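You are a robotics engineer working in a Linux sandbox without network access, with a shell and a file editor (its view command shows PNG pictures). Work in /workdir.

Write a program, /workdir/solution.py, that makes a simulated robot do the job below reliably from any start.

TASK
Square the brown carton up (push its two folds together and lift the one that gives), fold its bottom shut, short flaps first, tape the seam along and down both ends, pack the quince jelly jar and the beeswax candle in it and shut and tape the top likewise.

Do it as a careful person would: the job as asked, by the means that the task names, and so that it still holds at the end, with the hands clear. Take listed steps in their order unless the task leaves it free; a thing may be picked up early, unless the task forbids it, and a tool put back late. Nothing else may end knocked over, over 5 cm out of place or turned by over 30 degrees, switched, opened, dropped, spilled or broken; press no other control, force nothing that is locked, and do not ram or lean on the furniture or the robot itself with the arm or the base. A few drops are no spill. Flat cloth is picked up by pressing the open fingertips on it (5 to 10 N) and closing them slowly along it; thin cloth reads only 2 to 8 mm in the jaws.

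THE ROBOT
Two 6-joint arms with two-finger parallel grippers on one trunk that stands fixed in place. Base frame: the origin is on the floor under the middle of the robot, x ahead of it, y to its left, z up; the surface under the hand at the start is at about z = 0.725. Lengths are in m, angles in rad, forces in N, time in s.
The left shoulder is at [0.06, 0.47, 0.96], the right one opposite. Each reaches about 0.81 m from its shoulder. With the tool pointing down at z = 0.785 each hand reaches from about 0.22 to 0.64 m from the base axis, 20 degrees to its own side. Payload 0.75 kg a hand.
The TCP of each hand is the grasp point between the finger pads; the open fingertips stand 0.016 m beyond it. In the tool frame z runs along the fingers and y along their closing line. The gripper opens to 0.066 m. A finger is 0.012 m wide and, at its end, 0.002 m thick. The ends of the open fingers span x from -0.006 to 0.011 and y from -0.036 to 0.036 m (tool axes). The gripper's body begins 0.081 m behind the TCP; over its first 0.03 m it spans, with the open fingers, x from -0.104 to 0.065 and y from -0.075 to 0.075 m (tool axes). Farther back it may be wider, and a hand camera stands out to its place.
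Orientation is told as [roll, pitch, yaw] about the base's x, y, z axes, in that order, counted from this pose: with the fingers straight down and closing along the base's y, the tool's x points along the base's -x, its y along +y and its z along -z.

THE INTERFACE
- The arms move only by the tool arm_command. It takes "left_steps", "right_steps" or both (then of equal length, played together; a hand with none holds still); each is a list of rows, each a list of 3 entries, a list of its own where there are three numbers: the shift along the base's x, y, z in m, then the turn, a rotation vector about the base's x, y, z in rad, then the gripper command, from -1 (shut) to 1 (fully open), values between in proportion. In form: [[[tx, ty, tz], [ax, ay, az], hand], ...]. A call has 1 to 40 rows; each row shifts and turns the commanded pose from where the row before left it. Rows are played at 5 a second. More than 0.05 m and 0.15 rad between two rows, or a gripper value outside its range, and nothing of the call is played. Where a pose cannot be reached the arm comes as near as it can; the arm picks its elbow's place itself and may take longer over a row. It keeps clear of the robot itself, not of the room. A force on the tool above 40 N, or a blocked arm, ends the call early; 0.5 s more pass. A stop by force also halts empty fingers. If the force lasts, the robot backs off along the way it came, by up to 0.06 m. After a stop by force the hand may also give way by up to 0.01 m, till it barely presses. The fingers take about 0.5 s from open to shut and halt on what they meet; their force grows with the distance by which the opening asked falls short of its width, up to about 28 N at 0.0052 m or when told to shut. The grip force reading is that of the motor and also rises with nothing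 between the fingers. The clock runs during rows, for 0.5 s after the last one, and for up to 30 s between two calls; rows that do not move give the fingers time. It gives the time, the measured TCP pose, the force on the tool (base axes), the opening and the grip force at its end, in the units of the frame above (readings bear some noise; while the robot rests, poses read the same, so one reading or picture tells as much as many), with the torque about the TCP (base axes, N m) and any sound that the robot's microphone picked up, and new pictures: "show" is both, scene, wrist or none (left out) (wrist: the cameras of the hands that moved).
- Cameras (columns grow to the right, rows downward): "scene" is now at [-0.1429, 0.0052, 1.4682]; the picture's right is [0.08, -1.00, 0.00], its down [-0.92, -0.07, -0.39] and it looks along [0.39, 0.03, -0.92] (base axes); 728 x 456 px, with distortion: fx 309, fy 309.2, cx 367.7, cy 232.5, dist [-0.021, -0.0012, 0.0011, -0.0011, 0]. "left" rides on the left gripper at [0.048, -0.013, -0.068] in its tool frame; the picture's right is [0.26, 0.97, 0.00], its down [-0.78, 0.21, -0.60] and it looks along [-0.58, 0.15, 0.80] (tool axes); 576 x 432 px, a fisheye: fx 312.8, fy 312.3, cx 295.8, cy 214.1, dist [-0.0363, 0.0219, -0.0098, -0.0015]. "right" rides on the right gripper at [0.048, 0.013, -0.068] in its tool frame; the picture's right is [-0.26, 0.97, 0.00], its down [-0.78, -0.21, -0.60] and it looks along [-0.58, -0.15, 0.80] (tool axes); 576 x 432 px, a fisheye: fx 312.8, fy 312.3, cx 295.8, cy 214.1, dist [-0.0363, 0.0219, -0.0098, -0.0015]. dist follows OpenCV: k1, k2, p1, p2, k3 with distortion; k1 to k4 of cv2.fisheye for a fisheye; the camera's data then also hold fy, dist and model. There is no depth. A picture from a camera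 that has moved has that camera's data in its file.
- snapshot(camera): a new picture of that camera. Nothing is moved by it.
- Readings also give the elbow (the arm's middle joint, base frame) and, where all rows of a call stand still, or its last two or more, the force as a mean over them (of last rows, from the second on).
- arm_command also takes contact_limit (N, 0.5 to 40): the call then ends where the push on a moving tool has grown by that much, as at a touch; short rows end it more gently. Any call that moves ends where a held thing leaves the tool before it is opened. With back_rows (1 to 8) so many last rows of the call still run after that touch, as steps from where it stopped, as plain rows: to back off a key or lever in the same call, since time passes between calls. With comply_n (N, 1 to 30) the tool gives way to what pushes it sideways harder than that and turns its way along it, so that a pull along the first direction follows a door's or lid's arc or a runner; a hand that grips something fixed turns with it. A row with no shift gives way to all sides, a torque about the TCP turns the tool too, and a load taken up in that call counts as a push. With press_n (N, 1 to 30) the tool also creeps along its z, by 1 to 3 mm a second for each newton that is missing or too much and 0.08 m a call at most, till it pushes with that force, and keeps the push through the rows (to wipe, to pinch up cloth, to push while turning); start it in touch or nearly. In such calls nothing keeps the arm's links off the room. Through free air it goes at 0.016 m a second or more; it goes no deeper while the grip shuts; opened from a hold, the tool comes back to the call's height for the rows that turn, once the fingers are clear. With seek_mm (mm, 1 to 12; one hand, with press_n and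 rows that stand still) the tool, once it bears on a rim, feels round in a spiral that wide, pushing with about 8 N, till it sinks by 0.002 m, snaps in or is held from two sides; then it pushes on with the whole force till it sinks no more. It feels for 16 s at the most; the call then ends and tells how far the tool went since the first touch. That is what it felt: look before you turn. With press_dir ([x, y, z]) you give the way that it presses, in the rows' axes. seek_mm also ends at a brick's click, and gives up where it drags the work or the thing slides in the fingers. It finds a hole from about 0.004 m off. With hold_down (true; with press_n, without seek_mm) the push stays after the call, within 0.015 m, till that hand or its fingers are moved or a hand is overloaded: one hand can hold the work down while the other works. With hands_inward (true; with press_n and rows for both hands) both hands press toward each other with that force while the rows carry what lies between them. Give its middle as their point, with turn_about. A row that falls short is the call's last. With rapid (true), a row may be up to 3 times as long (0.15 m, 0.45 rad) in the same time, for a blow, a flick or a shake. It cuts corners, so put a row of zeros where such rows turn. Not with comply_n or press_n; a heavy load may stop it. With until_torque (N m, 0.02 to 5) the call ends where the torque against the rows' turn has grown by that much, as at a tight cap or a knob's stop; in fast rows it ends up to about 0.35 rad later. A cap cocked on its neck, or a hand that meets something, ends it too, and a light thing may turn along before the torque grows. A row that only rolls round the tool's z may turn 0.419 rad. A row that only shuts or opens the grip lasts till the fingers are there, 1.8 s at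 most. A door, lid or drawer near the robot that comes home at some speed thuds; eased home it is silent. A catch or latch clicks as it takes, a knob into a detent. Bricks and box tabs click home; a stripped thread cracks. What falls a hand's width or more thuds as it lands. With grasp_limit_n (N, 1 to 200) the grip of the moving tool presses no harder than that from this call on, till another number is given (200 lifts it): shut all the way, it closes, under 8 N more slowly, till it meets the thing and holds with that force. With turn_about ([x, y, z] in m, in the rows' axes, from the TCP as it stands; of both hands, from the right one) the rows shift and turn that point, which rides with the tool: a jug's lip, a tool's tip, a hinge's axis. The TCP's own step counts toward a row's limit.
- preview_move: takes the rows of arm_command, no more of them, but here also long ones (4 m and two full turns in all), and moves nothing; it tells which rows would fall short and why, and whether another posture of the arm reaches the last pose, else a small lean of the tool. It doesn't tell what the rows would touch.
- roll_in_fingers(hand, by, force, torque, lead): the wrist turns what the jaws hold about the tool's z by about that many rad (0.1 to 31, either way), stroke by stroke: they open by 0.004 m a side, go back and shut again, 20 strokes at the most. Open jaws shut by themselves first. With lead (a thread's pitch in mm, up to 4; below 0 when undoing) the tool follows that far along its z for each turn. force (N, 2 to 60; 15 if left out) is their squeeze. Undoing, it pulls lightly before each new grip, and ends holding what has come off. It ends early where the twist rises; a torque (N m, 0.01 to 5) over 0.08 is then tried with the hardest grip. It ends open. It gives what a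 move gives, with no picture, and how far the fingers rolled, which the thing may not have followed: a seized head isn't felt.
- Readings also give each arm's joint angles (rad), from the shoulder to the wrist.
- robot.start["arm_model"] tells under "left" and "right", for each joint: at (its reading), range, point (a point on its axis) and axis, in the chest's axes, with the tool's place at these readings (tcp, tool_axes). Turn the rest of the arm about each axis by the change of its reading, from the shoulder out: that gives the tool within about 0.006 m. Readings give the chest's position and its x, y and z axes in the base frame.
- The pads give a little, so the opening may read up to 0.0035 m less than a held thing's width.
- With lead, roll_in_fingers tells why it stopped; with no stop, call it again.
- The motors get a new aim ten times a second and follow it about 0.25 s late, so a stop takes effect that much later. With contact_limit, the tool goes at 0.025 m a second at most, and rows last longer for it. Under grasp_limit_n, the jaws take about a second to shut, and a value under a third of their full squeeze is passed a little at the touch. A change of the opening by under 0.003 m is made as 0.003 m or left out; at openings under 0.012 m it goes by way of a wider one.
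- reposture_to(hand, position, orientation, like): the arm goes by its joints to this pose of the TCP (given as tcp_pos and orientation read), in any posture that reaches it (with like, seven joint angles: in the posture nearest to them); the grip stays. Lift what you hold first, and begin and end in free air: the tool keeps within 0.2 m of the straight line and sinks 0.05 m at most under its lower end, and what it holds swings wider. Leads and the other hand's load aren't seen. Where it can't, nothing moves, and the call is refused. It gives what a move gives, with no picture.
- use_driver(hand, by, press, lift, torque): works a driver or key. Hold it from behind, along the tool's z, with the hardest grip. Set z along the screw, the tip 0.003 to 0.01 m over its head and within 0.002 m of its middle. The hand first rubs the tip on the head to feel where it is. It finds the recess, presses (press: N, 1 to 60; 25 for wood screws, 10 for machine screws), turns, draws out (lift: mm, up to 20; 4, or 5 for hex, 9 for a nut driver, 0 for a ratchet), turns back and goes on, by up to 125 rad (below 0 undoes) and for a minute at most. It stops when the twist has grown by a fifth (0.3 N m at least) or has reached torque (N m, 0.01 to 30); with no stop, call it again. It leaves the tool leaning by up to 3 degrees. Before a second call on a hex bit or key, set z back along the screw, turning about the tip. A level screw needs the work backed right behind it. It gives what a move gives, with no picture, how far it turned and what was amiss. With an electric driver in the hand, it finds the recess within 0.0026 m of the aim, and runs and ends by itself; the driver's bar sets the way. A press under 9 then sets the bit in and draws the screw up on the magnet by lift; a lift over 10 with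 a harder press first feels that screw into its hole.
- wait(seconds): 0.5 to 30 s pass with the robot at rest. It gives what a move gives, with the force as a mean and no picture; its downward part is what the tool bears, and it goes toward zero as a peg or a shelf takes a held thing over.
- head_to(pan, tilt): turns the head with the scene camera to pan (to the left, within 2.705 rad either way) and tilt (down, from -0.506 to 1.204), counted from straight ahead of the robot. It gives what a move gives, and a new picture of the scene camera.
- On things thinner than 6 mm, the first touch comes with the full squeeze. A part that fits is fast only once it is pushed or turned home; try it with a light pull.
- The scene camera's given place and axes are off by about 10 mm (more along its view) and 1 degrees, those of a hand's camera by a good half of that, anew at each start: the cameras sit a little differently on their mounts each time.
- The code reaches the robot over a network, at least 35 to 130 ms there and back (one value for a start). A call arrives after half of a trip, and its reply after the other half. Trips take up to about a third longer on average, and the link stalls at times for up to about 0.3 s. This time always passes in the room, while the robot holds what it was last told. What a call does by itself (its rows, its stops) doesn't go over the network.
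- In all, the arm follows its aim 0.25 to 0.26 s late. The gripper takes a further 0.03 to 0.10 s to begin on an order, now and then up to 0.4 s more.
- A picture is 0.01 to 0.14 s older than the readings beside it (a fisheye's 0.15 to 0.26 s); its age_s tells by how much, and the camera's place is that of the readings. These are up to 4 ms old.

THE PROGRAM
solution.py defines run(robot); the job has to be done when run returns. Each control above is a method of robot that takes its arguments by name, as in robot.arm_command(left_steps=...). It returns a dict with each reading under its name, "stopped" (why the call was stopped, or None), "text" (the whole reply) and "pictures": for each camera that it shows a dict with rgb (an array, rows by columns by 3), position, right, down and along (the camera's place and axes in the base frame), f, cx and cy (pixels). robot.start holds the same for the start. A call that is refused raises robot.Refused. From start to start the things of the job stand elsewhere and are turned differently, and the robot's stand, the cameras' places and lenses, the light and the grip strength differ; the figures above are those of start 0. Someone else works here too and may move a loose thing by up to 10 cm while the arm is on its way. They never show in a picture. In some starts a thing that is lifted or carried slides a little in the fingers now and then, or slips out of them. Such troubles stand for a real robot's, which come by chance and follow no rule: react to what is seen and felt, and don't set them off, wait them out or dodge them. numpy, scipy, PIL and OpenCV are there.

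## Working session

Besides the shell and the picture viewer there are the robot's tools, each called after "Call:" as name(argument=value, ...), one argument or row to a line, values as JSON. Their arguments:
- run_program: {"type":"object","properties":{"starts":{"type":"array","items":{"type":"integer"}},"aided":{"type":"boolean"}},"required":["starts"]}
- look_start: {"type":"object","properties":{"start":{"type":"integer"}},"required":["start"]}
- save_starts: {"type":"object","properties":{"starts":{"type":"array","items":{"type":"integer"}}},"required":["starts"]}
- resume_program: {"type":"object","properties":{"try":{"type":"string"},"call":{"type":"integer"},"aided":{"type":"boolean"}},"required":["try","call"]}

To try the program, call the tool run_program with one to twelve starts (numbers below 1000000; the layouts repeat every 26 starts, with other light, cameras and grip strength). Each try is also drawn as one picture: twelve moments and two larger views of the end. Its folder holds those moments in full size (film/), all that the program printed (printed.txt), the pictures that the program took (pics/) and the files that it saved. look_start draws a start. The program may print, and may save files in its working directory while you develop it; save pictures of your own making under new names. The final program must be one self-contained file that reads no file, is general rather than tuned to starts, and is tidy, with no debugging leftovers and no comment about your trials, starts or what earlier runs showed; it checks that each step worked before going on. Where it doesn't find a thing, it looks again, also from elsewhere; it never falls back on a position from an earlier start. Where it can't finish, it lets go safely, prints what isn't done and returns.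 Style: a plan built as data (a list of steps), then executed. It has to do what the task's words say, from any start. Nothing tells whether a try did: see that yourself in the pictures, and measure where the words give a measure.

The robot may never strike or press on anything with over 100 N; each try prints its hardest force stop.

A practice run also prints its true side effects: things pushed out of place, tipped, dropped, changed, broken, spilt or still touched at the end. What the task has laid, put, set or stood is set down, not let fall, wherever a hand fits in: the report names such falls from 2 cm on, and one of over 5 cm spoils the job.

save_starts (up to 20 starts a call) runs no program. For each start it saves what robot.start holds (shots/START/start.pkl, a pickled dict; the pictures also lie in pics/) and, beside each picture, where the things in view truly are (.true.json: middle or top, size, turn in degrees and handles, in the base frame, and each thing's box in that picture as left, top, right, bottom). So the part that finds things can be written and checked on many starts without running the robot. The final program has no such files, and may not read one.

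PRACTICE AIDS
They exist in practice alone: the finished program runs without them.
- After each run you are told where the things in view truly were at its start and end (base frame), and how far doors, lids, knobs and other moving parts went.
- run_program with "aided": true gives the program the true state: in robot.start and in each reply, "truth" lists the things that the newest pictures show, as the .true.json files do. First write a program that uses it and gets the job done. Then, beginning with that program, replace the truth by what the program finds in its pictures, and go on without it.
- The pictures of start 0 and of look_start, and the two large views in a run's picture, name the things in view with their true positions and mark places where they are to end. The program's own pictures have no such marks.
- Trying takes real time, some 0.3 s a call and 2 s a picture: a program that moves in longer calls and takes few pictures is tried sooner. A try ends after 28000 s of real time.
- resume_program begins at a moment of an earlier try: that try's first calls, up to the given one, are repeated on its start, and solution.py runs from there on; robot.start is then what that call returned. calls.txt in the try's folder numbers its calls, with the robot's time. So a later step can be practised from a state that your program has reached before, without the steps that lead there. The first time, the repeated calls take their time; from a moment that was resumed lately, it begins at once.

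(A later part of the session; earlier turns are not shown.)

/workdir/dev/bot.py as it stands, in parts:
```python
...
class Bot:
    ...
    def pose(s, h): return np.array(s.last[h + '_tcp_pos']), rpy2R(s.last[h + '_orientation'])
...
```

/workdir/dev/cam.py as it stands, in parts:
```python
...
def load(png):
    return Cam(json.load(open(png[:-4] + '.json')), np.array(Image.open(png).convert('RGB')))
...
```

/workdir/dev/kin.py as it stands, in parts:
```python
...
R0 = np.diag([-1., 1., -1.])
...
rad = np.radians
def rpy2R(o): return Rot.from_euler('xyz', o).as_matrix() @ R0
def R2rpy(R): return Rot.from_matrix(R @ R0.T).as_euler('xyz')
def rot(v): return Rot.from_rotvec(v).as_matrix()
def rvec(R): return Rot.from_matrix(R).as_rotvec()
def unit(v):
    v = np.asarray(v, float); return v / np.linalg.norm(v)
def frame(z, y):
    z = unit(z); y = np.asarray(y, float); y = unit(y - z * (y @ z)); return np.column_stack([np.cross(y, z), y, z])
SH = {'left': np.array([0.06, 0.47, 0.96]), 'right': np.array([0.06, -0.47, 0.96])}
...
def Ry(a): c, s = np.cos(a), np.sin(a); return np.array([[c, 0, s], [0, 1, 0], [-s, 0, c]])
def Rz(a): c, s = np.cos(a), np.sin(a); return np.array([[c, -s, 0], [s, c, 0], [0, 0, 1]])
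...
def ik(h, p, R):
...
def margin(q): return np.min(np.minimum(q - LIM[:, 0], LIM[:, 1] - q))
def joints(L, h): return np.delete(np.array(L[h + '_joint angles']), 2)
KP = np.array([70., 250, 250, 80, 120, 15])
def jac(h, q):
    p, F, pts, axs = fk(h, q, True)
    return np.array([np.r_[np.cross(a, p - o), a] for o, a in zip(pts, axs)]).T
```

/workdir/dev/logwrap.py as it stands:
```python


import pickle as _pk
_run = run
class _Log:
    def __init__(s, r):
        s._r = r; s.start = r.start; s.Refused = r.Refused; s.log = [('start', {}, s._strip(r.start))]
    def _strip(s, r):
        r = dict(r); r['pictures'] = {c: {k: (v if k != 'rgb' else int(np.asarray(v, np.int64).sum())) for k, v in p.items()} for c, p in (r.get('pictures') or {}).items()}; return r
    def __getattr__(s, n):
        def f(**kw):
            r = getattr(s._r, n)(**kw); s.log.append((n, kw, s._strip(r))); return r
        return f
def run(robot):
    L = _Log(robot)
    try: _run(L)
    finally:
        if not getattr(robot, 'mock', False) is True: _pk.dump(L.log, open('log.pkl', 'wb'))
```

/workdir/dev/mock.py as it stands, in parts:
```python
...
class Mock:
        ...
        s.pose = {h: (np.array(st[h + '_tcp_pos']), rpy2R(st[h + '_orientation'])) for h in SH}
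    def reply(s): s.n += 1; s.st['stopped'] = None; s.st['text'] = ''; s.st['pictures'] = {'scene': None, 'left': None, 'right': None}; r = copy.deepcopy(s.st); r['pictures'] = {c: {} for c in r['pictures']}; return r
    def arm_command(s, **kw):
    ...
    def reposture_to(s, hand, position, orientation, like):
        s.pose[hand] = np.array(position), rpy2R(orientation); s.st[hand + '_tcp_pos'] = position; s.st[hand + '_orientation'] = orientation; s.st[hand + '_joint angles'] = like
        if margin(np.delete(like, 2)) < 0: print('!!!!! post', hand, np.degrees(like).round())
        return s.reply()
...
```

Call:
run_program(
  starts=[0,3,7],
  aided=true,
)

```text
start 0: the program ran to its end; ended at 142 s after 80 calls; force stops 0; side effects: none; picture: runs/031_start0/film.png
truly, at the start (base frame, m): brown carton middle [0.354, 0.005, 0.727], turned -75.0 degrees; quince jelly jar middle [0.427, 0.326, 0.763], turned -84.0 degrees; brown carton inside top [0.311, -0.007, 0.793], turned -75.0 degrees; beeswax candle middle [0.337, 0.317, 0.76], turned 6.0 degrees; brown carton left bottom flap middle [0.268, 0.018, 0.733], turned to 0.0 degrees (shut 90.0, open 0.0); brown carton front bottom flap middle [0.273, -0.017, 0.727], turned to 0.0 degrees (shut 90.0, open 0.0); brown carton left wall middle [0.345, 0.039, 0.733], turned to 2.0 degrees (shut 90.0, open 0.0); brown carton back bottom flap middle [0.306, -0.142, 0.735], turned to 0.0 degrees (shut 90.0, open 0.0); brown carton left top flap middle [0.423, 0.059, 0.733], turned to 0.0 degrees (shut 90.0, open 0.0); brown carton back wall middle [0.387, -0.121, 0.735], turned to 178.0 degrees (shut 90.0, open 0.0); brown carton front top flap middle [0.435, 0.026, 0.727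], turned to 0.0 degrees (shut 90.0, open 0.0); gift tray middle [0.382, 0.321, 0.732], turned -84.0 degrees; brown carton back top flap middle [0.468, -0.1, 0.735], turned to 0.0 degrees (shut 90.0, open 0.0); green tape gun middle [0.383, -0.346, 0.754], turned 7.0 degrees
truly, at the end (base frame, m): brown carton middle [0.354, 0.005, 0.727], turned -75.0 degrees; quince jelly jar middle [0.427, 0.326, 0.763], turned -84.0 degrees; brown carton inside top [0.311, -0.007, 0.793], turned -75.0 degrees; beeswax candle middle [0.337, 0.317, 0.76], turned 6.0 degrees; brown carton back wall middle [0.387, -0.121, 0.735], turned to 178.0 degrees (shut 90.0, open 0.0); brown carton back bottom flap middle [0.306, -0.142, 0.735], turned to 0.0 degrees (shut 90.0, open 0.0); brown carton back top flap middle [0.468, -0.1, 0.735], turned to 0.0 degrees (shut 90.0, open 0.0); green tape gun middle [0.383, -0.346, 0.754], turned 7.0 degrees; brown carton left top flap middle [0.423, 0.059, 0.733], turned to 0.0 degrees (shut 90.0, open 0.0); gift tray middle [0.382, 0.321, 0.732], turned -84.0 degrees; brown carton front top flap middle [0.435, 0.026, 0.727], turned to 0.0 degrees (shut 90.0, open 0.0); brown carton left wall middle [0.345, 0.039, 0.733], turned to 2.0 degrees (shut 90.0, open 0.0); brown carton front bottom flap middle [0.273, -0.017, 0.727], turned to 0.0 degrees (shut 90.0, open 0.0); brown carton left bottom flap middle [0.268, 0.018, 0.733], turned to 0.0 degrees (shut 90.0, open 0.0); carton leaflet middle [0.747, -0.074, 0.858], turned -106.0 degrees
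truly, parts that move: brown carton left bottom flap turns from 90 (shut) to 0 (open) degrees: 0 at the start, 0 to 0 on the way, 0 at the end; brown carton front bottom flap turns from 90 (shut) to 0 (open) degrees: 0 at the start, 0 to 0 on the way, 0 at the end; brown carton left wall turns from 90 (shut) to 0 (open) degrees: 2 at the start, 2 to 2 on the way, 2 at the end; brown carton back bottom flap turns from 90 (shut) to 0 (open) degrees: 0 at the start, 0 to 0 on the way, 0 at the end; brown carton left top flap turns from 90 (shut) to 0 (open) degrees: 0 at the start, 0 to 0 on the way, 0 at the end; brown carton back wall turns from 90 (shut) to 0 (open) degrees: 178 at the start, 178 to 178 on the way, 178 at the end; brown carton front top flap turns from 90 (shut) to 0 (open) degrees: 0 at the start, 0 to 0 on the way, 0 at the end; brown carton back top flap turns from 90 (shut) to 0 (open) degrees: 0 at the start, 0 to 0 on the way, 0 at the end

start 3: the program ran to its end; ended at 146 s after 80 calls; force stops 0; side effects: none; picture: runs/031_start3/film.png
truly, at the start (base frame, m): brown carton middle [0.403, 0.061, 0.727], turned -72.0 degrees; quince jelly jar middle [0.428, 0.298, 0.763], turned -104.0 degrees; brown carton inside top [0.361, 0.047, 0.793], turned -72.0 degrees; beeswax candle middle [0.341, 0.319, 0.76], turned -14.0 degrees; gift tray middle [0.384, 0.308, 0.732], turned -104.0 degrees; brown carton front bottom flap middle [0.323, 0.035, 0.727], turned to 0.0 degrees (shut 90.0, open 0.0); brown carton back bottom flap middle [0.364, -0.089, 0.735], turned to 0.0 degrees (shut 90.0, open 0.0); brown carton left bottom flap middle [0.316, 0.069, 0.733], turned to 0.0 degrees (shut 90.0, open 0.0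); brown carton left top flap middle [0.468, 0.12, 0.733], turned to 0.0 degrees (shut 90.0, open 0.0); brown carton left wall middle [0.392, 0.095, 0.733], turned to 2.0 degrees (shut 90.0, open 0.0); brown carton back wall middle [0.444, -0.062, 0.735], turned to 178.0 degrees (shut 90.0, open 0.0); brown carton front top flap middle [0.482, 0.088, 0.727], turned to 0.0 degrees (shut 90.0, open 0.0); brown carton back top flap middle [0.523, -0.036, 0.735], turned to 0.0 degrees (shut 90.0, open 0.0); carton leaflet middle [0.751, 0.085, 0.858], turned -86.0 degrees
truly, at the end (base frame, m): brown carton middle [0.403, 0.061, 0.727], turned -72.0 degrees; quince jelly jar middle [0.428, 0.298, 0.763], turned -104.0 degrees; brown carton inside top [0.361, 0.047, 0.793], turned -72.0 degrees; beeswax candle middle [0.341, 0.319, 0.76], turned -14.0 degrees; brown carton left top flap middle [0.468, 0.12, 0.733], turned to 0.0 degrees (shut 90.0, open 0.0); brown carton back bottom flap middle [0.364, -0.089, 0.735], turned to 0.0 degrees (shut 90.0, open 0.0); brown carton front top flap middle [0.482, 0.088, 0.727], turned to 0.0 degrees (shut 90.0, open 0.0); brown carton back wall middle [0.444, -0.062, 0.735], turned to 178.0 degrees (shut 90.0, open 0.0); brown carton left wall middle [0.392, 0.095, 0.733], turned to 2.0 degrees (shut 90.0, open 0.0); gift tray middle [0.384, 0.308, 0.732], turned -104.0 degrees; green tape gun middle [0.347, -0.38, 0.754], turned -11.0 degrees; brown carton back top flap middle [0.523, -0.036, 0.735], turned to 0.0 degrees (shut 90.0, open 0.0); carton leaflet middle [0.751, 0.085, 0.858], turned -86.0 degrees; brown carton left bottom flap middle [0.316, 0.069, 0.733], turned to 0.0 degrees (shut 90.0, open 0.0); brown carton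 front bottom flap middle [0.323, 0.035, 0.727], turned to 0.0 degrees (shut 90.0, open 0.0)
truly, parts that move: brown carton front bottom flap turns from 90 (shut) to 0 (open) degrees: 0 at the start, 0 to 0 on the way, 0 at the end; brown carton back bottom flap turns from 90 (shut) to 0 (open) degrees: 0 at the start, 0 to 0 on the way, 0 at the end; brown carton left bottom flap turns from 90 (shut) to 0 (open) degrees: 0 at the start, 0 to 0 on the way, 0 at the end; brown carton left top flap turns from 90 (shut) to 0 (open) degrees: 0 at the start, 0 to 0 on the way, 0 at the end; brown carton left wall turns from 90 (shut) to 0 (open) degrees: 2 at the start, 2 to 2 on the way, 2 at the end; brown carton back wall turns from 90 (shut) to 0 (open) degrees: 178 at the start, 178 to 178 on the way, 178 at the end; brown carton front top flap turns from 90 (shut) to 0 (open) degrees: 0 at the start, 0 to 0 on the way, 0 at the end; brown carton back top flap turns from 90 (shut) to 0 (open) degrees: 0 at the start, 0 to 0 on the way, 0 at the end

start 7: the program ran to its end; ended at 144 s after 80 calls; force stops 0; side effects: none; picture: runs/031_start7/film.png
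truly, at the start (base frame, m): brown carton middle [0.4, 0.05, 0.727], turned -94.0 degrees; quince jelly jar middle [0.427, 0.293, 0.763], turned -106.0 degrees; brown carton inside top [0.355, 0.053, 0.793], turned -94.0 degrees; beeswax candle middle [0.341, 0.319, 0.76], turned -16.0 degrees; brown carton back bottom flap middle [0.307, -0.074, 0.735], turned to 0.0 degrees (shut 90.0, open 0.0); brown carton front bottom flap middle [0.316, 0.056, 0.727], turned to 0.0 degrees (shut 90.0, open 0.0); brown carton left bottom flap middle [0.322, 0.091, 0.733], turned to 0.0 degrees (shut 90.0, open 0.0); brown carton back wall middle [0.391, -0.079, 0.735], turned to 178.0 degrees (shut 90.0, open 0.0); brown carton left wall middle [0.402, 0.085, 0.733], turned to 2.0 degrees (shut 90.0, open 0.0); gift tray middle [0.384, 0.306, 0.732], turned -106.0 degrees; brown carton back top flap middle [0.475, -0.085, 0.735], turned to 0.0 degrees (shut 90.0, open 0.0); brown carton front top flap middle [0.483, 0.045, 0.727], turned to 0.0 degrees (shut 90.0, open 0.0); brown carton left top flap middle [0.482, 0.08, 0.733], turned to 0.0 degrees (shut 90.0, open 0.0); green tape gun middle [0.345, -0.382, 0.754], turned 6.0 degrees
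truly, at the end (base frame, m): brown carton middle [0.4, 0.05, 0.727], turned -94.0 degrees; quince jelly jar middle [0.427, 0.293, 0.763], turned -106.0 degrees; brown carton inside top [0.355, 0.053, 0.793], turned -94.0 degrees; beeswax candle middle [0.341, 0.319, 0.76], turned -16.0 degrees; brown carton right wall middle [0.389, -0.114, 0.729], turned to 2.0 degrees (shut 90.0, open 0.0); brown carton back wall middle [0.391, -0.079, 0.735], turned to 178.0 degrees (shut 90.0, open 0.0); brown carton left top flap middle [0.482, 0.08, 0.733], turned to 0.0 degrees (shut 90.0, open 0.0); brown carton back top flap middle [0.475, -0.085, 0.735], turned to 0.0 degrees (shut 90.0, open 0.0); brown carton right bottom flap middle [0.309, -0.109, 0.729], turned to -0.0 degrees (shut 90.0, open 0.0); brown carton left wall middle [0.402, 0.085, 0.733], turned to 2.0 degrees (shut 90.0, open 0.0); brown carton back bottom flap middle [0.307, -0.074, 0.735], turned to 0.0 degrees (shut 90.0, open 0.0); gift tray middle [0.384, 0.306, 0.732], turned -106.0 degrees; brown carton front top flap middle [0.483, 0.045, 0.727], turned to 0.0 degrees (shut 90.0, open 0.0); green tape gun middle [0.345, -0.382, 0.754], turned 6.0 degrees; brown carton left bottom flap middle [0.322, 0.091, 0.733], turned to 0.0 degrees (shut 90.0, open 0.0); carton leaflet middle [0.734, 0.05, 0.858], turned -85.0 degrees
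truly, parts that move: brown carton back bottom flap turns from 90 (shut) to 0 (open) degrees: 0 at the start, 0 to 0 on the way, 0 at the end; brown carton front bottom flap turns from 90 (shut) to 0 (open) degrees: 0 at the start, 0 to 0 on the way, 0 at the end; brown carton left bottom flap turns from 90 (shut) to 0 (open) degrees: 0 at the start, 0 to 0 on the way, 0 at the end; brown carton back wall turns from 90 (shut) to 0 (open) degrees: 178 at the start, 178 to 178 on the way, 178 at the end; brown carton left wall turns from 90 (shut) to 0 (open) degrees: 2 at the start, 2 to 2 on the way, 2 at the end; brown carton back top flap turns from 90 (shut) to 0 (open) degrees: 0 at the start, 0 to 0 on the way, 0 at the end; brown carton front top flap turns from 90 (shut) to 0 (open) degrees: 0 at the start, 0 to 0 on the way, 0 at the end; brown carton left top flap turns from 90 (shut) to 0 (open) degrees: 0 at the start, 0 to 0 on the way, 0 at the end
```

```bash
cd /workdir/dev; cat > fric.py <<'E'
import pickle, cv2
from kin import *
np.set_printoptions(precision=4, suppress=True, linewidth=200)
img=np.full((6*170,6*260,3),255,np.uint8); col=0
for s in (0,3,7):
  L=pickle.load(open(f'../runs/031_start{s}/log.pkl','rb'))
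  for h in SH:
    st=L[0][2]; p=np.array(st[h+'_tcp_pos']); R=rpy2R(st[h+'_orientation']); qc=ik(h,p,R)[0]; qm=qc.copy(); D=[]; W=[]; dj=[]
    for n,kw,r in L[1:]:
        q=ik(h,np.array(r[h+'_tcp_pos']),rpy2R(r[h+'_orientation']))[0]; dj.append(q-joints(r,h))
        if n=='arm_command':
            for t,a,g in kw[h+'_steps']: p=p+t; R=rot(a)@R
            qc=ik(h,p,R)[0]; D.append((qc-qm,qc-q,q))
        else: W.append(np.abs(q-qm))
        qm=q
    D=np.array(D)
    up=[np.median(D[D[:,0,j]>.03,1,j]) for j in range(6)]; dn=[np.median(D[D[:,0,j]<-.03,1,j]) for j in range(6)]
    print(s,h,'f',(np.array(up)-dn)/2,'b',(np.array(up)+dn)/2,'wait',np.max(W,0),'dj',np.mean(dj,0))
    for j in range(6):
        x0,y0=col*260+130,j*170+85; cv2.line(img,(x0-125,y0),(x0+125,y0),(200,200,200)); cv2.line(img,(x0,y0-80),(x0,y0+80),(200,200,200))
        for a,e in D[:,:2,j]: cv2.circle(img,(int(x0+np.clip(a,-.12,.12)*1000),int(y0-e*2000)),2,(0,0,0),-1)
    col+=1
cv2.imwrite('../v/a.png',img)
E
python fric.py
```

```text
0 left f [0.0003 0.0147 0.0093 0.0029 0.0048 0.0037] b [-0.0007 -0.0008 -0.0104  0.0012  0.0058 -0.0025] wait [0.0033 0.0014 0.0045 0.0035 0.0045 0.0019] dj [ 0.0001 -0.0018  0.0015 -0.0004 -0.0004  0.0008]
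0 right f [0.0006 0.0128 0.0083 0.0054 0.0056 0.0064] b [ 0.0062  0.0026  0.0056 -0.0158 -0.0113  0.007 ] wait [0.0008 0.0024 0.0031 0.0019 0.0028 0.0027] dj [-0.     -0.0018  0.0015 -0.0003 -0.0002  0.001 ]
3 left f [0.0011 0.0148 0.0087 0.0033 0.0029 0.0059] b [-0.0021 -0.0064  0.0009  0.0047 -0.0003 -0.0031] wait [0.0022 0.0021 0.0024 0.0019 0.0023 0.0018] dj [ 0.0002 -0.0018  0.0016 -0.0005 -0.0003  0.0008]
3 right f [0.0013 0.0139 0.0086 0.004  0.0046 0.0067] b [ 0.0068  0.      0.0014 -0.0133 -0.0086  0.0086] wait [0.0011 0.0018 0.0028 0.0015 0.0026 0.0028] dj [-0.0001 -0.0019  0.0017 -0.0002 -0.0005  0.0006]
7 left f [0.0017 0.013  0.0089 0.0043 0.0013 0.0045] b [-0.0027 -0.0042 -0.0006  0.0059 -0.0003 -0.0041] wait [0.0015 0.003  0.0023 0.0042 0.0047 0.004 ] dj [ 0.0002 -0.0016  0.0014 -0.0005 -0.0002  0.001 ]
7 right f [0.0002 0.0119 0.0074 0.0044 0.0059 0.0067] b [ 0.0065  0.0012  0.003  -0.0158 -0.0116  0.0052] wait [0.0022 0.0006 0.0042 0.0047 0.001  0.0049] dj [-0.0001 -0.0019  0.0015 -0.0004  0.      0.001 ]
```

View /workdir/v/a.png

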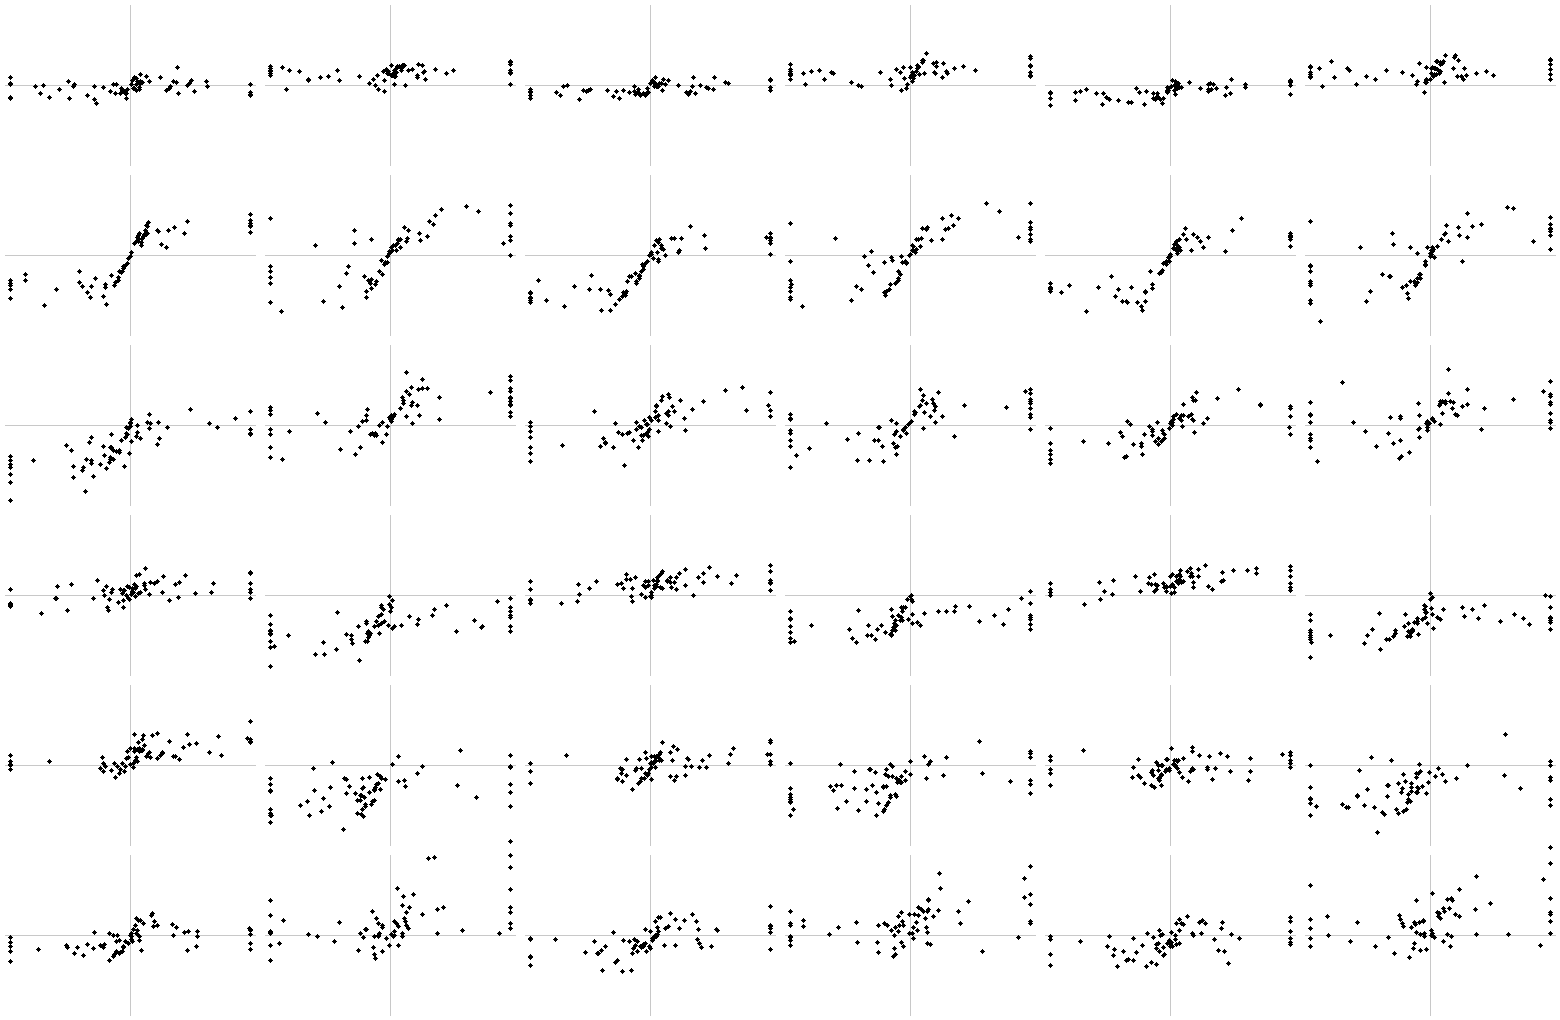

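```bash
cd /workdir/dev; cat > arms.py <<'E'
HANDS = ('left', 'right')
SIDE = {'left': -1, 'right': 1}
TABLE = 0.725
DRAG = np.array([.001, .012, .008, .003, .004, .005])
NO_FORCE = np.zeros(6)


class Trouble(Exception):
    """A step did not work."""


class Way:
    """A pose of a hand, with the wrench that it is to exert there and its grip command."""

    def __init__(self, p, R, force=(0, 0, 0), grip=None, torque=(0, 0, 0)):
        self.p, self.R, self.grip = np.array(p, float), R, grip
        self.wrench = np.r_[force, torque].astype(float)

    def moved(self, shift=0., force=(0, 0, 0), grip=None):
        return Way(self.p + shift, self.R, force, grip)

    def toward(self, other, k):
        mix = self.wrench + k * (other.wrench - self.wrench)
        R = rot(k * rvec(other.R @ self.R.T)) @ self.R
        return Way(self.p + k * (other.p - self.p), R, mix[:3], other.grip, mix[3:])

    @property
    def tip(self):
        return self.p + .016 * self.R[:, 2]


def tip_at(point, R, force=(0, 0, 0), grip=None):
    return Way(point - .016 * R[:, 2], R, force, grip)


def nearest_joints(hand, way, near):
    options = [q for q in ik(hand, way.p, way.R) if margin(q) > 0]
    if not options:
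        raise Trouble(f'the {hand} hand cannot reach {np.round(way.p, 3)}')
    return min(options, key=lambda q: np.abs(q - near).sum())


class Arms:
    """Moves the hands along poses, leading the soft joints by their friction and their load."""

    def __init__(self, robot):
        self.robot, self.last = robot, robot.start
        self.order, self.goal, self.q, self.lead, self.trim, self.grip, self.load = {}, {}, {}, {}, {}, {}, {}
        for h in HANDS:
            self.load[h] = None
            self.grip[h] = -1. if self.last[h + '_grasp_force'] > 5 else float(np.clip(self.opening(h) / .033 - 1, -1, 1))
            self.resync(h)

    def note(self, reply):
        if 'left_tcp_pos' in reply:
            self.last = reply
        return reply

    def at(self, h):
        return Way(self.last[h + '_tcp_pos'], rpy2R(self.last[h + '_orientation']))

    def opening(self, h):
        return self.last[h + '_opening']

    def force(self, h):
        return np.array(self.last[h + '_ft_force'])

    def resync(self, h):
        """Works the commanded pose out from the pose and the motors' wrench."""
        at, q = self.at(h), joints(self.last, h)
        J = jac(h, q)
        d = J @ (J.T @ -np.r_[self.force(h), self.last[h + '_ft_torque']] / KP)
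        self.order[h] = Way(at.p + d[:3], rot(d[3:]) @ at.R)
        self.goal[h], self.q[h], self.lead[h], self.trim[h] = at, q, np.zeros(6), np.zeros(6)

    def row(self, h, way):
        q = nearest_joints(h, way, self.q[h])
        if np.abs(q - self.q[h]).max() > .8:
            raise Trouble(f'the {h} wrist would have to flip at {np.round(way.p, 3)}')
        self.lead[h] = np.clip(self.lead[h] + 8 * (q - self.q[h]), -DRAG, DRAG)
        wrench = way.wrench.copy()
        if self.load[h] is not None:
            weight, centre = self.load[h]
            wrench += weight * np.r_[Z, np.cross(way.R @ centre, Z)]
        J = jac(h, q)
        d = J @ (self.lead[h] + self.trim[h] + J.T @ wrench / KP)
        shift = clipped(way.p + d[:3] - self.order[h].p, .0495)
        turn = clipped(rvec(rot(d[3:]) @ way.R @ self.order[h].R.T), .149)
        self.order[h] = Way(self.order[h].p + shift, rot(turn) @ self.order[h].R)
        self.goal[h], self.q[h] = way, q
        if way.grip is not None:
            self.grip[h] = float(way.grip)
        return [shift.tolist(), turn.tolist(), self.grip[h]]

    def move(self, ways, step=.03, turn=.11, keep_trim=False, **options):
        """ways: for each hand a Way or a list of them. Returns why it stopped early, or None."""
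        ways = {h: [self.goal[h]] + (w if isinstance(w, list) else [w]) for h, w in ways.items()}
        fine = {h: [] for h in ways}
        for legs in zip(*[zip(w, w[1:]) for w in ways.values()]):
            n = max(max(np.linalg.norm(b.p - a.p) / step, np.linalg.norm(rvec(b.R @ a.R.T)) / turn,
                        np.linalg.norm(b.wrench[:3] - a.wrench[:3]) / (400 * step)) for a, b in legs)
            n = max(1, int(np.ceil(n - 1e-6)))
            for h, (a, b) in zip(ways, legs):
                fine[h] += [a.toward(b, k / n) for k in range(1, n + 1)]
        for h in ways:
            q = self.q[h]
            for way in fine[h]:
                q = nearest_joints(h, way, q)
            if not keep_trim:
                self.trim[h] = np.zeros(6)
        count = len(fine[h])
        for i in range(0, count, 40):
            rows = {h + '_steps': [self.row(h, way) for way in fine[h][i:i + 40]] for h in ways}
            reply = self.note(self.robot.arm_command(**rows, **options))
            why = reply['stopped'] or ('out of reach' if 'out of reach' in reply['text'] else None)
            if why:
                for h in ways:
                    self.resync(h)
                return why
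        return None

    def settle(self, hands, within=.002, tries=3):
        """Trims the command till the hands, in free air, stand at their goals."""
        for _ in range(tries):
            off = [h for h in hands if np.linalg.norm(self.at(h).p - self.goal[h].p) > within]
            if not off:
                return
            for h in off:
                miss = self.q[h] - nearest_joints(h, self.at(h), self.q[h])
                back = (miss * self.lead[h] < 0) & (np.abs(miss) > .002)
                self.lead[h] = np.where(back, .3 * DRAG * np.sign(miss), self.lead[h])
                self.trim[h] = self.trim[h] + np.clip(miss, -.03, .03) * np.where(back, .5, 1)
            self.move({h: self.goal[h] for h in off}, keep_trim=True)

    def place(self, ways, within=.002, **options):
        why = self.move(ways, **options)
        if not why:
            self.settle(ways, within)
        return why

    def shift(self, h, shift, **options):
        return self.move({h: self.goal[h].moved(shift)}, **options)

    def set_grip(self, grips, rows=4, **options):
        self.grip.update(grips)
        steps = {h + '_steps': [[[0, 0, 0], [0, 0, 0], float(g)]] * rows for h, g in grips.items()}
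        self.note(self.robot.arm_command(**steps, **options))

    def wait(self, seconds):
        self.note(self.robot.wait(seconds=seconds))

    def reposture(self, h, way, branch):
        q = ik(h, way.p, way.R)[0 if branch > 0 else 1]
        self.note(self.robot.reposture_to(hand=h, position=way.p.tolist(), orientation=R2rpy(way.R).tolist(), like=np.insert(q, 2, 0).tolist()))
        self.resync(h)
        self.order[h] = way.moved()


def clipped(v, limit):
    return v * min(1., limit / max(np.linalg.norm(v), 1e-9))
E
cat > dbg.py <<'E'
np.set_printoptions(precision=3, suppress=True, linewidth=200)
class Dbg(Arms):
    quiet = False
    def __init__(s, robot):
        s.T = {}; s.now = {}; super().__init__(robot); s.note(robot.start)
    def note(s, r):
        if r.get('truth'):
            s.now = {t['name'].replace('brown carton ', ''): t for t in r['truth']}; s.T.update(s.now)
        for l in r.get('text', '').split('\n'):
            if 'out of reach' in l or 'sound' in l.lower() or 'heard' in l.lower(): print('   !!!' if 'reach' in l else '   ))', l[:200])
        if r.get('stopped'): print('   STOP', r['stopped'][:110])
        return super().note(r)
    def show(s, tag, *hs):
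        for h in hs or HANDS:
            a, g = s.at(h), s.goal[h]
            print(tag, h[0], 't', s.last['clock'], 'p', a.p, 'e', np.round((a.p - g.p) * 1000), np.round(np.degrees(rvec(a.R @ g.R.T))), 'F', s.last[h + '_ft_force'], 'op', s.opening(h))
    def snap(s, c='scene', say=True):
        r = s.note(s.robot.snapshot(camera=c))
        if say and r.get('truth'): s.state()
        return r['pictures'][c]
    def state(s):
        T = s.now; g = lambda n: ('%.0f' % (T[n]['now'] + 0.01)) if n in T else '?'
        w = [T[n]['now'] for n in ('left wall', 'right wall') if n in T] + [180 - T[n]['now'] for n in ('back wall',) if n in T]
        o = ['wall', '%.0f' % w[0] if w else '?']
        for e in ('bottom', 'top'): o += [e[0] + '[' + ' '.join(g(f'{k} {e} flap') for k in ('left', 'right', 'front', 'back')) + ']']
        for n, t in T.items():
            if n == 'brown carton' or ('tape gun' in n and getattr(s, 'gun', 0)): o.append(f"{n[-3:]} {t['centre']} y{t['yaw']} t{t['tilt']}")
            elif 'tape' in n and 'gun' not in n: o.append(str(t))
        print('   TRUE', *o)
def cpose(b):
    T = b.now; exs = []; eys = []
    for n, s in (('front bottom flap', -1), ('back bottom flap', 1), ('front top flap', 1), ('back top flap', -1)):
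        if n in T: exs.append(s * np.array(T[n]['axis']))
    for n in ('left wall', 'back wall', 'right wall'):
        if n in T: eys.append(-np.array(T[n]['axis']))
    ex = unit(np.mean(exs, 0)); ey = np.mean(eys, 0); ey = unit(ey - ex * (ey @ ex)); ez = np.cross(ex, ey)
    w = [T[n]['now'] for n in ('left wall', 'right wall') if n in T] + [180 - T[n]['now'] for n in ('back wall',) if n in T]
    th = rad(w[0]); c = np.array(T['brown carton']['centre']) + .0018 * ez + .0645 * (np.cos(th) * ex + np.sin(th) * ez)
    return c, np.column_stack([ex, ey, ez]), th
def stand(b):
    b.snap(); c, C, th = cpose(b); ex = unit(C[:, 0] * [1, 1, 0])
    if ex[1] > 0: ex = -ex
    return c + .0507 * Z, ex, np.cross(Z, ex)
E
cat > mk.sh <<'E'
#!/bin/bash
cd /workdir/dev; cat kin.py arms.py dbg.py "$@" logwrap.py > ../solution.py
E
cat > e25.py <<'E'
def run(robot):
    b = Dbg(robot); rng = np.random.default_rng(2); E = []
    for i in range(24):
        ways = {}
        for h in HANDS:
            p = np.array([rng.uniform(.3, .48), -SIDE[h] * rng.uniform(.12, .3), rng.uniform(.88, .98)])
            w = Way(p, rot(rng.normal(0, .15, 3)) @ R0)
            ways[h] = w if i % 2 == 0 else b.goal[h].moved(rng.normal(0, .012, 3))
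        b.move(ways, step=.03 if i % 4 < 2 else .01); e = [[1000 * np.linalg.norm(b.at(h).p - b.goal[h].p) for h in HANDS]]
        for k in range(3):
            b.settle(HANDS, .001, 1); e.append([1000 * np.linalg.norm(b.at(h).p - b.goal[h].p) for h in HANDS])
        E.append(e)
        if i % 6 == 0:
            for h in HANDS:
                o = b.order[h]; sv = b.goal[h], b.q[h], b.lead[h], b.trim[h]; b.resync(h); print('resync', 1000 * (b.order[h].p - o.p), np.degrees(rvec(b.order[h].R @ o.R.T)))
                b.order[h] = o; b.goal[h], b.q[h], b.lead[h], b.trim[h] = sv
    E = np.array(E); print(E.mean(0).T, E.max(0).T, E[0::4].mean(0).T, E[2::4].mean(0).T, sep='\n')
E
./mk.sh e25.py; python mock.py ../shots/0 | grep -E '!!!|Error|Trace| q '
```

```text
(no output)
```

Call:
run_program(
  starts=[2],
  aided=true,
)

```text
start 2: the program ran to its end; ended at 99 s after 96 calls; force stops 0; side effects: none; picture: runs/032_start2/film.png
truly, at the start (base frame, m): brown carton middle [0.407, 0.024, 0.727], turned -120.0 degrees; quince jelly jar middle [0.427, 0.318, 0.763], turned -79.0 degrees; brown carton inside top [0.368, 0.046, 0.793], turned -120.0 degrees; beeswax candle middle [0.339, 0.301, 0.76], turned 11.0 degrees; gift tray middle [0.383, 0.31, 0.732], turned -79.0 degrees; brown carton back bottom flap middle [0.27, -0.047, 0.735], turned to 0.0 degrees (shut 90.0, open 0.0); brown carton back wall middle [0.343, -0.089, 0.735], turned to 178.0 degrees (shut 90.0, open 0.0); brown carton front bottom flap middle [0.334, 0.066, 0.727], turned to 0.0 degrees (shut 90.0, open 0.0); brown carton left bottom flap middle [0.355, 0.094, 0.733], turned to 0.0 degrees (shut 90.0, open 0.0); brown carton left wall middle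 [0.425, 0.055, 0.733], turned to 2.0 degrees (shut 90.0, open 0.0); brown carton back top flap middle [0.416, -0.13, 0.735], turned to 0.0 degrees (shut 90.0, open 0.0); brown carton front top flap middle [0.48, -0.017, 0.727], turned to 0.0 degrees (shut 90.0, open 0.0); brown carton left top flap middle [0.494, 0.015, 0.733], turned to 0.0 degrees (shut 90.0, open 0.0)
truly, at the end (base frame, m): brown carton middle [0.407, 0.024, 0.727], turned -120.0 degrees; quince jelly jar middle [0.427, 0.318, 0.763], turned -79.0 degrees; brown carton inside top [0.368, 0.046, 0.793], turned -120.0 degrees; beeswax candle middle [0.339, 0.301, 0.76], turned 11.0 degrees; brown carton back top flap middle [0.416, -0.13, 0.735], turned to 0.0 degrees (shut 90.0, open 0.0); brown carton back wall middle [0.343, -0.089, 0.735], turned to 178.0 degrees (shut 90.0, open 0.0); brown carton front top flap middle [0.48, -0.017, 0.727], turned to 0.0 degrees (shut 90.0, open 0.0); brown carton left bottom flap middle [0.355, 0.094, 0.733], turned to 0.0 degrees (shut 90.0, open 0.0); brown carton left top flap middle [0.494, 0.015, 0.733], turned to 0.0 degrees (shut 90.0, open 0.0); brown carton front bottom flap middle [0.334, 0.066, 0.727], turned to 0.0 degrees (shut 90.0, open 0.0); brown carton left wall middle [0.425, 0.055, 0.733], turned to 2.0 degrees (shut 90.0, open 0.0); brown carton back bottom flap middle [0.27, -0.047, 0.735], turned to 0.0 degrees (shut 90.0, open 0.0); gift tray middle [0.383, 0.31, 0.732], turned -79.0 degrees; green tape gun middle [0.349, -0.37, 0.754], turned -12.0 degrees; carton leaflet middle [0.775, 0.006, 0.858], turned -111.0 degrees
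truly, parts that move: brown carton back bottom flap turns from 90 (shut) to 0 (open) degrees: 0 at the start, 0 to 0 on the way, 0 at the end; brown carton back wall turns from 90 (shut) to 0 (open) degrees: 178 at the start, 178 to 178 on the way, 178 at the end; brown carton front bottom flap turns from 90 (shut) to 0 (open) degrees: 0 at the start, 0 to 0 on the way, 0 at the end; brown carton left bottom flap turns from 90 (shut) to 0 (open) degrees: 0 at the start, 0 to 0 on the way, 0 at the end; brown carton left wall turns from 90 (shut) to 0 (open) degrees: 2 at the start, 2 to 2 on the way, 2 at the end; brown carton back top flap turns from 90 (shut) to 0 (open) degrees: 0 at the start, 0 to 0 on the way, 0 at the end; brown carton front top flap turns from 90 (shut) to 0 (open) degrees: 0 at the start, 0 to 0 on the way, 0 at the end; brown carton left top flap turns from 90 (shut) to 0 (open) degrees: 0 at the start, 0 to 0 on the way, 0 at the end
resync [-2.042  0.829 -7.417] [0.875 1.054 0.267]
resync [-0.093 -2.81  -0.457] [ 0.146  0.193 -0.438]
resync [-1.066  2.18  -5.983] [ 0.954  0.593 -0.223]
resync [-1.258 -2.792  5.511] [ 0.42  -0.703  0.414]
resync [-1.007  2.273 -9.904] [ 1.633  0.687 -0.351]
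resync [-4.074 -1.731  4.514] [0.72  0.279 0.164]
resync [ -2.314   0.974 -13.279] [ 1.411  1.173 -0.629]
resync [-2.763  0.348 -3.339] [-0.271  0.878  0.241]
[[4.745 2.274 1.49  1.379]
 [3.765 2.444 1.263 1.122]]
[[11.437  4.866  3.121  2.836]
 [ 5.134  5.583  2.475  2.223]]
[[4.943 2.27  1.361 1.291]
 [3.778 2.726 1.069 0.925]]
[[4.177 2.176 1.367 1.493]
 [3.96  2.577 1.528 1.245]]
```

```bash
cd /workdir/dev; python - <<'E'
s=open('arms.py').read()
old=s[s.index("    def resync(self, h):"):s.index("    def row(self, h, way):")]
new='''    def resync(self, h, order=None):
        """Starts afresh from where the hand stands."""
        at = self.at(h)
        self.order[h] = order or at
        self.goal[h], self.q[h], self.lead[h], self.trim[h] = at, joints(self.last, h), np.zeros(6), np.zeros(6)

    def absorb_trim(self, h):
        """Keeps a share of the last trim for good: it tells of an offset of the commanded pose."""
        d = .4 * jac(h, self.q[h]) @ self.trim[h]
        self.order[h] = Way(self.order[h].p - d[:3], rot(-d[3:]) @ self.order[h].R)
        self.trim[h] = np.zeros(6)

'''
s=s.replace(old,new)
s=s.replace("""                self.trim[h] = np.zeros(6)
        count""","""                self.absorb_trim(h)
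        count""")
s=s.replace("""        self.resync(h)
        self.order[h] = way.moved()""","""        self.resync(h, way.moved())""")
open('arms.py','w').write(s)
E
cat > box.py <<'E'
def upright(h, way_z, way_y, near):
    """of the two rolls of a hand, the one whose wrist is farthest from its limits"""
def pick_roll(h, p, z, y, branch=0):
    best = []
    for s in (1, -1):
        R = frame(z, s * y); qs = ik(h, p - .016 * R[:, 2], R)
        if qs: best.append((abs(qs[branch][5]) + abs(qs[branch][3]) * 0, s, R))
    return min(best, key=lambda x: x[0])[2]
def reyaw(b, goal, gyaw):
    m, ex, ey = stand(b); yaw = np.arctan2(ex[1], ex[0])
    def w(h, c, a, dz, grip=None): e = Rz(a) @ X; return Way(c + SIDE[h] * .1018 * e + (.04 + dz) * Z, frame(-Z, -e), grip=grip)
    b.move({h: w(h, m, yaw, .06, .6) for h in HANDS}); b.place({h: w(h, m, yaw, 0) for h in HANDS}, .004)
    b.set_grip({h: -1 for h in HANDS}); b.show('pinch')
    g = np.r_[goal, m[2]]
    b.move({h: [w(h, m + (g - m) * k, yaw + (gyaw - yaw) * k, .012) for k in np.linspace(0, 1, 6)] + [w(h, g, gyaw, -.002)] for h in HANDS}, step=.012, turn=.06)
    b.set_grip({h: .3 for h in HANDS}); b.move({h: w(h, g, gyaw, .06) for h in HANDS})
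def foldpair(b, m, d, half, hz, amax, t, r=.05, F=3):
    """d: from the left hand's flap to the right hand's"""
    R = {h: pick_roll(h, m + SIDE[h] * half * d + .04 * Z, -SIDE[h] * d * np.sin(t) - Z * np.cos(t), d) for h in HANDS}
    def arc(h, a, r=r, F=F):
        a = rad(a); n = -SIDE[h] * d * np.cos(a) - Z * np.sin(a)
        return tip_at(m + hz * Z + SIDE[h] * (half - r * np.sin(a)) * d + r * np.cos(a) * Z - .004 * n, R[h], F * n, -1)
    b.move({h: arc(h, -15, .11, 0) for h in HANDS}); b.place({h: arc(h, -20, F=0) for h in HANDS}, .003)
    a0 = -20
    for a in amax:
        b.move({h: [arc(h, x, F=F * (x > 0)) for x in np.linspace(a0, a, 4)[1:]] for h in HANDS}, step=.008); b.show(str(a)); b.snap(); a0 = a
    return R
E
cat > e26.py <<'E'
def run(robot):
    b = Dbg(robot)
    b.move({h: [Way(b.at(h).p + [0, 0, .03], Ry(-.5) @ b.at(h).R), Way(b.at(h).p + [0, 0, .08], R0)] for h in HANDS})
    reyaw(b, [.36, -.01], rad(-45))
    m, ex, ey = stand(b)
    foldpair(b, m, ex, .1, -.004, (50, 100), rad(30))
    b.move({h: b.goal[h].moved(.1 * Z + SIDE[h] * .02 * ex) for h in HANDS}, step=.015)
    m, ex, ey = stand(b)
    foldpair(b, m, -ey, .0645, 0, (15, 40, 65, 90), rad(40), r=.045, F=5)
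    b.move({h: b.goal[h].moved(.1 * Z - SIDE[h] * .04 * ey) for h in HANDS}, step=.015); b.snap()
E
./mk.sh box.py e26.py; python mock.py ../runs/029_start1 27 2>&1| grep -E '!!!|Error|Trace|Trouble'
```

```text
Traceback (most recent call last):
ValueError: min() iterable argument is empty
```

```bash
cd /workdir/dev; python - <<'E'
s=open('dbg.py').read()
s=s.replace("""def stand(b):
""","""def stand(b):
    if getattr(b, 'expect', None) and b.last.get('mock'): return b.expect
""")
open('dbg.py','w').write(s)
s=open('mock.py').read()
s=s.replace("s.st['text'] = '';","s.st['text'] = ''; s.st['mock'] = True;")
open('mock.py','w').write(s)
s=open('box.py').read()
s=s.replace("    g = np.r_[goal, m[2]]\n","    g = np.r_[goal, m[2]]; b.expect = g, Rz(gyaw) @ X, Rz(gyaw) @ Y\n")
open('box.py','w').write(s)
E
./mk.sh box.py e26.py; python mock.py ../runs/029_start1 27 2>&1| grep -E '!!!|Error|Trace|Trouble|line'
```

```text
Traceback (most recent call last):
  File "/workdir/dev/mock.py", line 46, in <module>
  File "/workdir/solution.py", line 304, in run
  File "/workdir/solution.py", line 284, in run
  File "/workdir/solution.py", line 274, in foldpair
  File "/workdir/solution.py", line 161, in move
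  File "/workdir/solution.py", line 127, in row
    raise Trouble(f'the {h} wrist would have to flip at {np.round(way.p, 3)}')
<run_path>.Trouble: the left wrist would have to flip at [0.276 0.074 0.998]
```

```bash
cd /workdir/dev; python - <<'E'
s=open('box.py').read()
s=s.replace("-SIDE[h] * d * np.sin(t) - Z * np.cos(t), d)","-SIDE[h] * d * np.sin(rad(t[h])) - Z * np.cos(rad(t[h])), d)")
open('box.py','w').write(s)
s=open('e26.py').read()
s=s.replace("rad(30))","dict(left=8, right=35))").replace("rad(40), r=.045","dict(left=52, right=10), r=.04")
open('e26.py','w').write(s)
E
./mk.sh box.py e26.py; python mock.py ../runs/029_start1 27 2>&1| grep -E '!!!|Error|Trace|Trouble|line'
```

```text
(no output)
```

Call:
resume_program(
  try="runs/029_start1",
  call=77,
  aided=true,
)

```text
start 1: the program crashed; ended at 142 s after 12 calls; force stops 0; side effects: none; picture: runs/033_start1/film.png
truly, at the start (base frame, m): brown carton middle [0.388, 0.061, 0.727], turned -83.0 degrees; quince jelly jar middle [0.427, 0.333, 0.763], turned -81.0 degrees; brown carton inside top [0.344, 0.055, 0.793], turned -83.0 degrees; beeswax candle middle [0.338, 0.319, 0.76], turned 9.0 degrees; brown carton back bottom flap middle [0.322, -0.079, 0.735], turned to 0.0 degrees (shut 90.0, open 0.0); brown carton back wall middle [0.405, -0.068, 0.735], turned to 178.0 degrees (shut 90.0, open 0.0); brown carton front bottom flap middle [0.305, 0.05, 0.727], turned to 0.0 degrees (shut 90.0, open 0.0); brown carton left bottom flap middle [0.304, 0.085, 0.733], turned to 0.0 degrees (shut 90.0, open 0.0); brown carton back top flap middle [0.488, -0.057, 0.735], turned to 0.0 degrees (shut 90.0, open 0.0); brown carton left wall middle [0.384, 0.096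, 0.733], turned to 2.0 degrees (shut 90.0, open 0.0); brown carton front top flap middle [0.471, 0.072, 0.727], turned to 0.0 degrees (shut 90.0, open 0.0); brown carton left top flap middle [0.463, 0.106, 0.733], turned to 0.0 degrees (shut 90.0, open 0.0); gift tray middle [0.383, 0.326, 0.732], turned -81.0 degrees; green tape gun middle [0.35, -0.374, 0.754], turned 2.0 degrees; carton leaflet middle [0.774, -0.034, 0.858], turned -77.0 degrees
truly, at the end (base frame, m): brown carton middle [0.302, -0.049, 0.841], turned -49.0 degrees; quince jelly jar middle [0.427, 0.333, 0.763], turned -81.0 degrees; brown carton inside top [0.352, -0.005, 0.886], turned -49.0 degrees; beeswax candle middle [0.338, 0.319, 0.76], turned 9.0 degrees; brown carton left bottom flap middle [0.283, 0.074, 0.921], turned to 1.0 degrees (shut 90.0, open 0.0); brown carton right bottom flap middle [0.417, -0.079, 0.921], turned to -0.6 degrees (shut 90.0, open 0.0); brown carton back bottom flap middle [0.398, 0.044, 0.925], turned to 0.5 degrees (shut 90.0, open 0.0); brown carton front bottom flap middle [0.303, -0.049, 0.925], turned to 1.3 degrees (shut 90.0, open 0.0); brown carton left wall middle [0.283, 0.074, 0.841], turned to 92.9 degrees (shut 90.0, open 0.0); brown carton right wall middle [0.417, -0.079, 0.841], turned to 92.9 degrees (shut 90.0, open 0.0); brown carton back wall middle [0.398, 0.044, 0.841], turned to 87.1 degrees (shut 90.0, open 0.0); brown carton left top flap middle [0.283, 0.074, 0.762], turned to -0.1 degrees (shut 90.0, open 0.0); brown carton right top flap middle [0.417, -0.079, 0.762], turned to -0.0 degrees (shut 90.0, open 0.0); brown carton back top flap middle [0.398, 0.044, 0.758], turned to 0.2 degrees (shut 90.0, open 0.0); brown carton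 front top flap middle [0.303, -0.049, 0.758], turned to 1.3 degrees (shut 90.0, open 0.0); green tape gun middle [0.35, -0.374, 0.754], turned 2.0 degrees
truly, parts that move: brown carton back bottom flap turns from 90 (shut) to 0 (open) degrees: 0 at the start, 0 to 0.6 on the way, 0.5 at the end; brown carton back wall turns from 90 (shut) to 0 (open) degrees: 178 at the start, 85.4 to 178 on the way, 87.1 at the end; brown carton front bottom flap turns from 90 (shut) to 0 (open) degrees: 0 at the start, 0 to 1.3 on the way, 1.3 at the end; brown carton left bottom flap turns from 90 (shut) to 0 (open) degrees: 0 at the start, -1.2 to 1 on the way, 1 at the end; brown carton back top flap turns from 90 (shut) to 0 (open) degrees: 0 at the start, 0 to 0.2 on the way, 0.2 at the end; brown carton left wall turns from 90 (shut) to 0 (open) degrees: 2 at the start, 2 to 94.5 on the way, 92.9 at the end; brown carton front top flap turns from 90 (shut) to 0 (open) degrees: 0 at the start, 0 to 1.3 on the way, 1.3 at the end; brown carton left top flap turns from 90 (shut) to 0 (open) degrees: 0 at the start, -0.1 to 0 on the way, -0.1 at the end
   TRUE wall 88 b[-1 1 1 1] t[-0 0 1 0] ton [0.331, -0.02, 0.841] y-86.0 t90
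pinch l t 134.9 p [0.384 0.077 0.93 ] e [-5. -8. -1.] [-1.  0. -0.] F [2.4, -4.1, -0.5] op 0.0024
pinch r t 134.9 p [ 0.4   -0.111  0.933] e [-5.  8.  2.] [ 1. -0.  0.] F [0.6, 3.5, -0.4] op 0.0024
   TRUE wall 93 b[1 -1 1 1] t[-0 0 1 0] ton [0.302, -0.049, 0.841] y-49.0 t90
Traceback (most recent call last):
  File "solution.py", line 304, in run
    try: _run(L)
         ~~~~^^^
  File "solution.py", line 284, in run
    foldpair(b, m, ex, .1, -.004, (50, 100), dict(left=8, right=35))
    ~~~~~~~~^^^^^^^^^^^^^^^^^^^^^^^^^^^^^^^^^^^^^^^^^^^^^^^^^^^^^^^^
  File "solution.py", line 274, in foldpair
    b.move({h: arc(h, -15, .11, 0) for h in HANDS}); b.place({h: arc(h, -20, F=0) for h in HANDS}, .003)
    ~~~~~~^^^^^^^^^^^^^^^^^^^^^^^^^^^^^^^^^^^^^^^^^
  File "solution.py", line 156, in move
    q = nearest_joints(h, way, q)
  File "solution.py", line 83, in nearest_joints
    raise Trouble(f'the {hand} hand cannot reach {np.round(way.p, 3)}')
<run_path>.Trouble: the left hand cannot reach [0.276 0.078 0.999]
```

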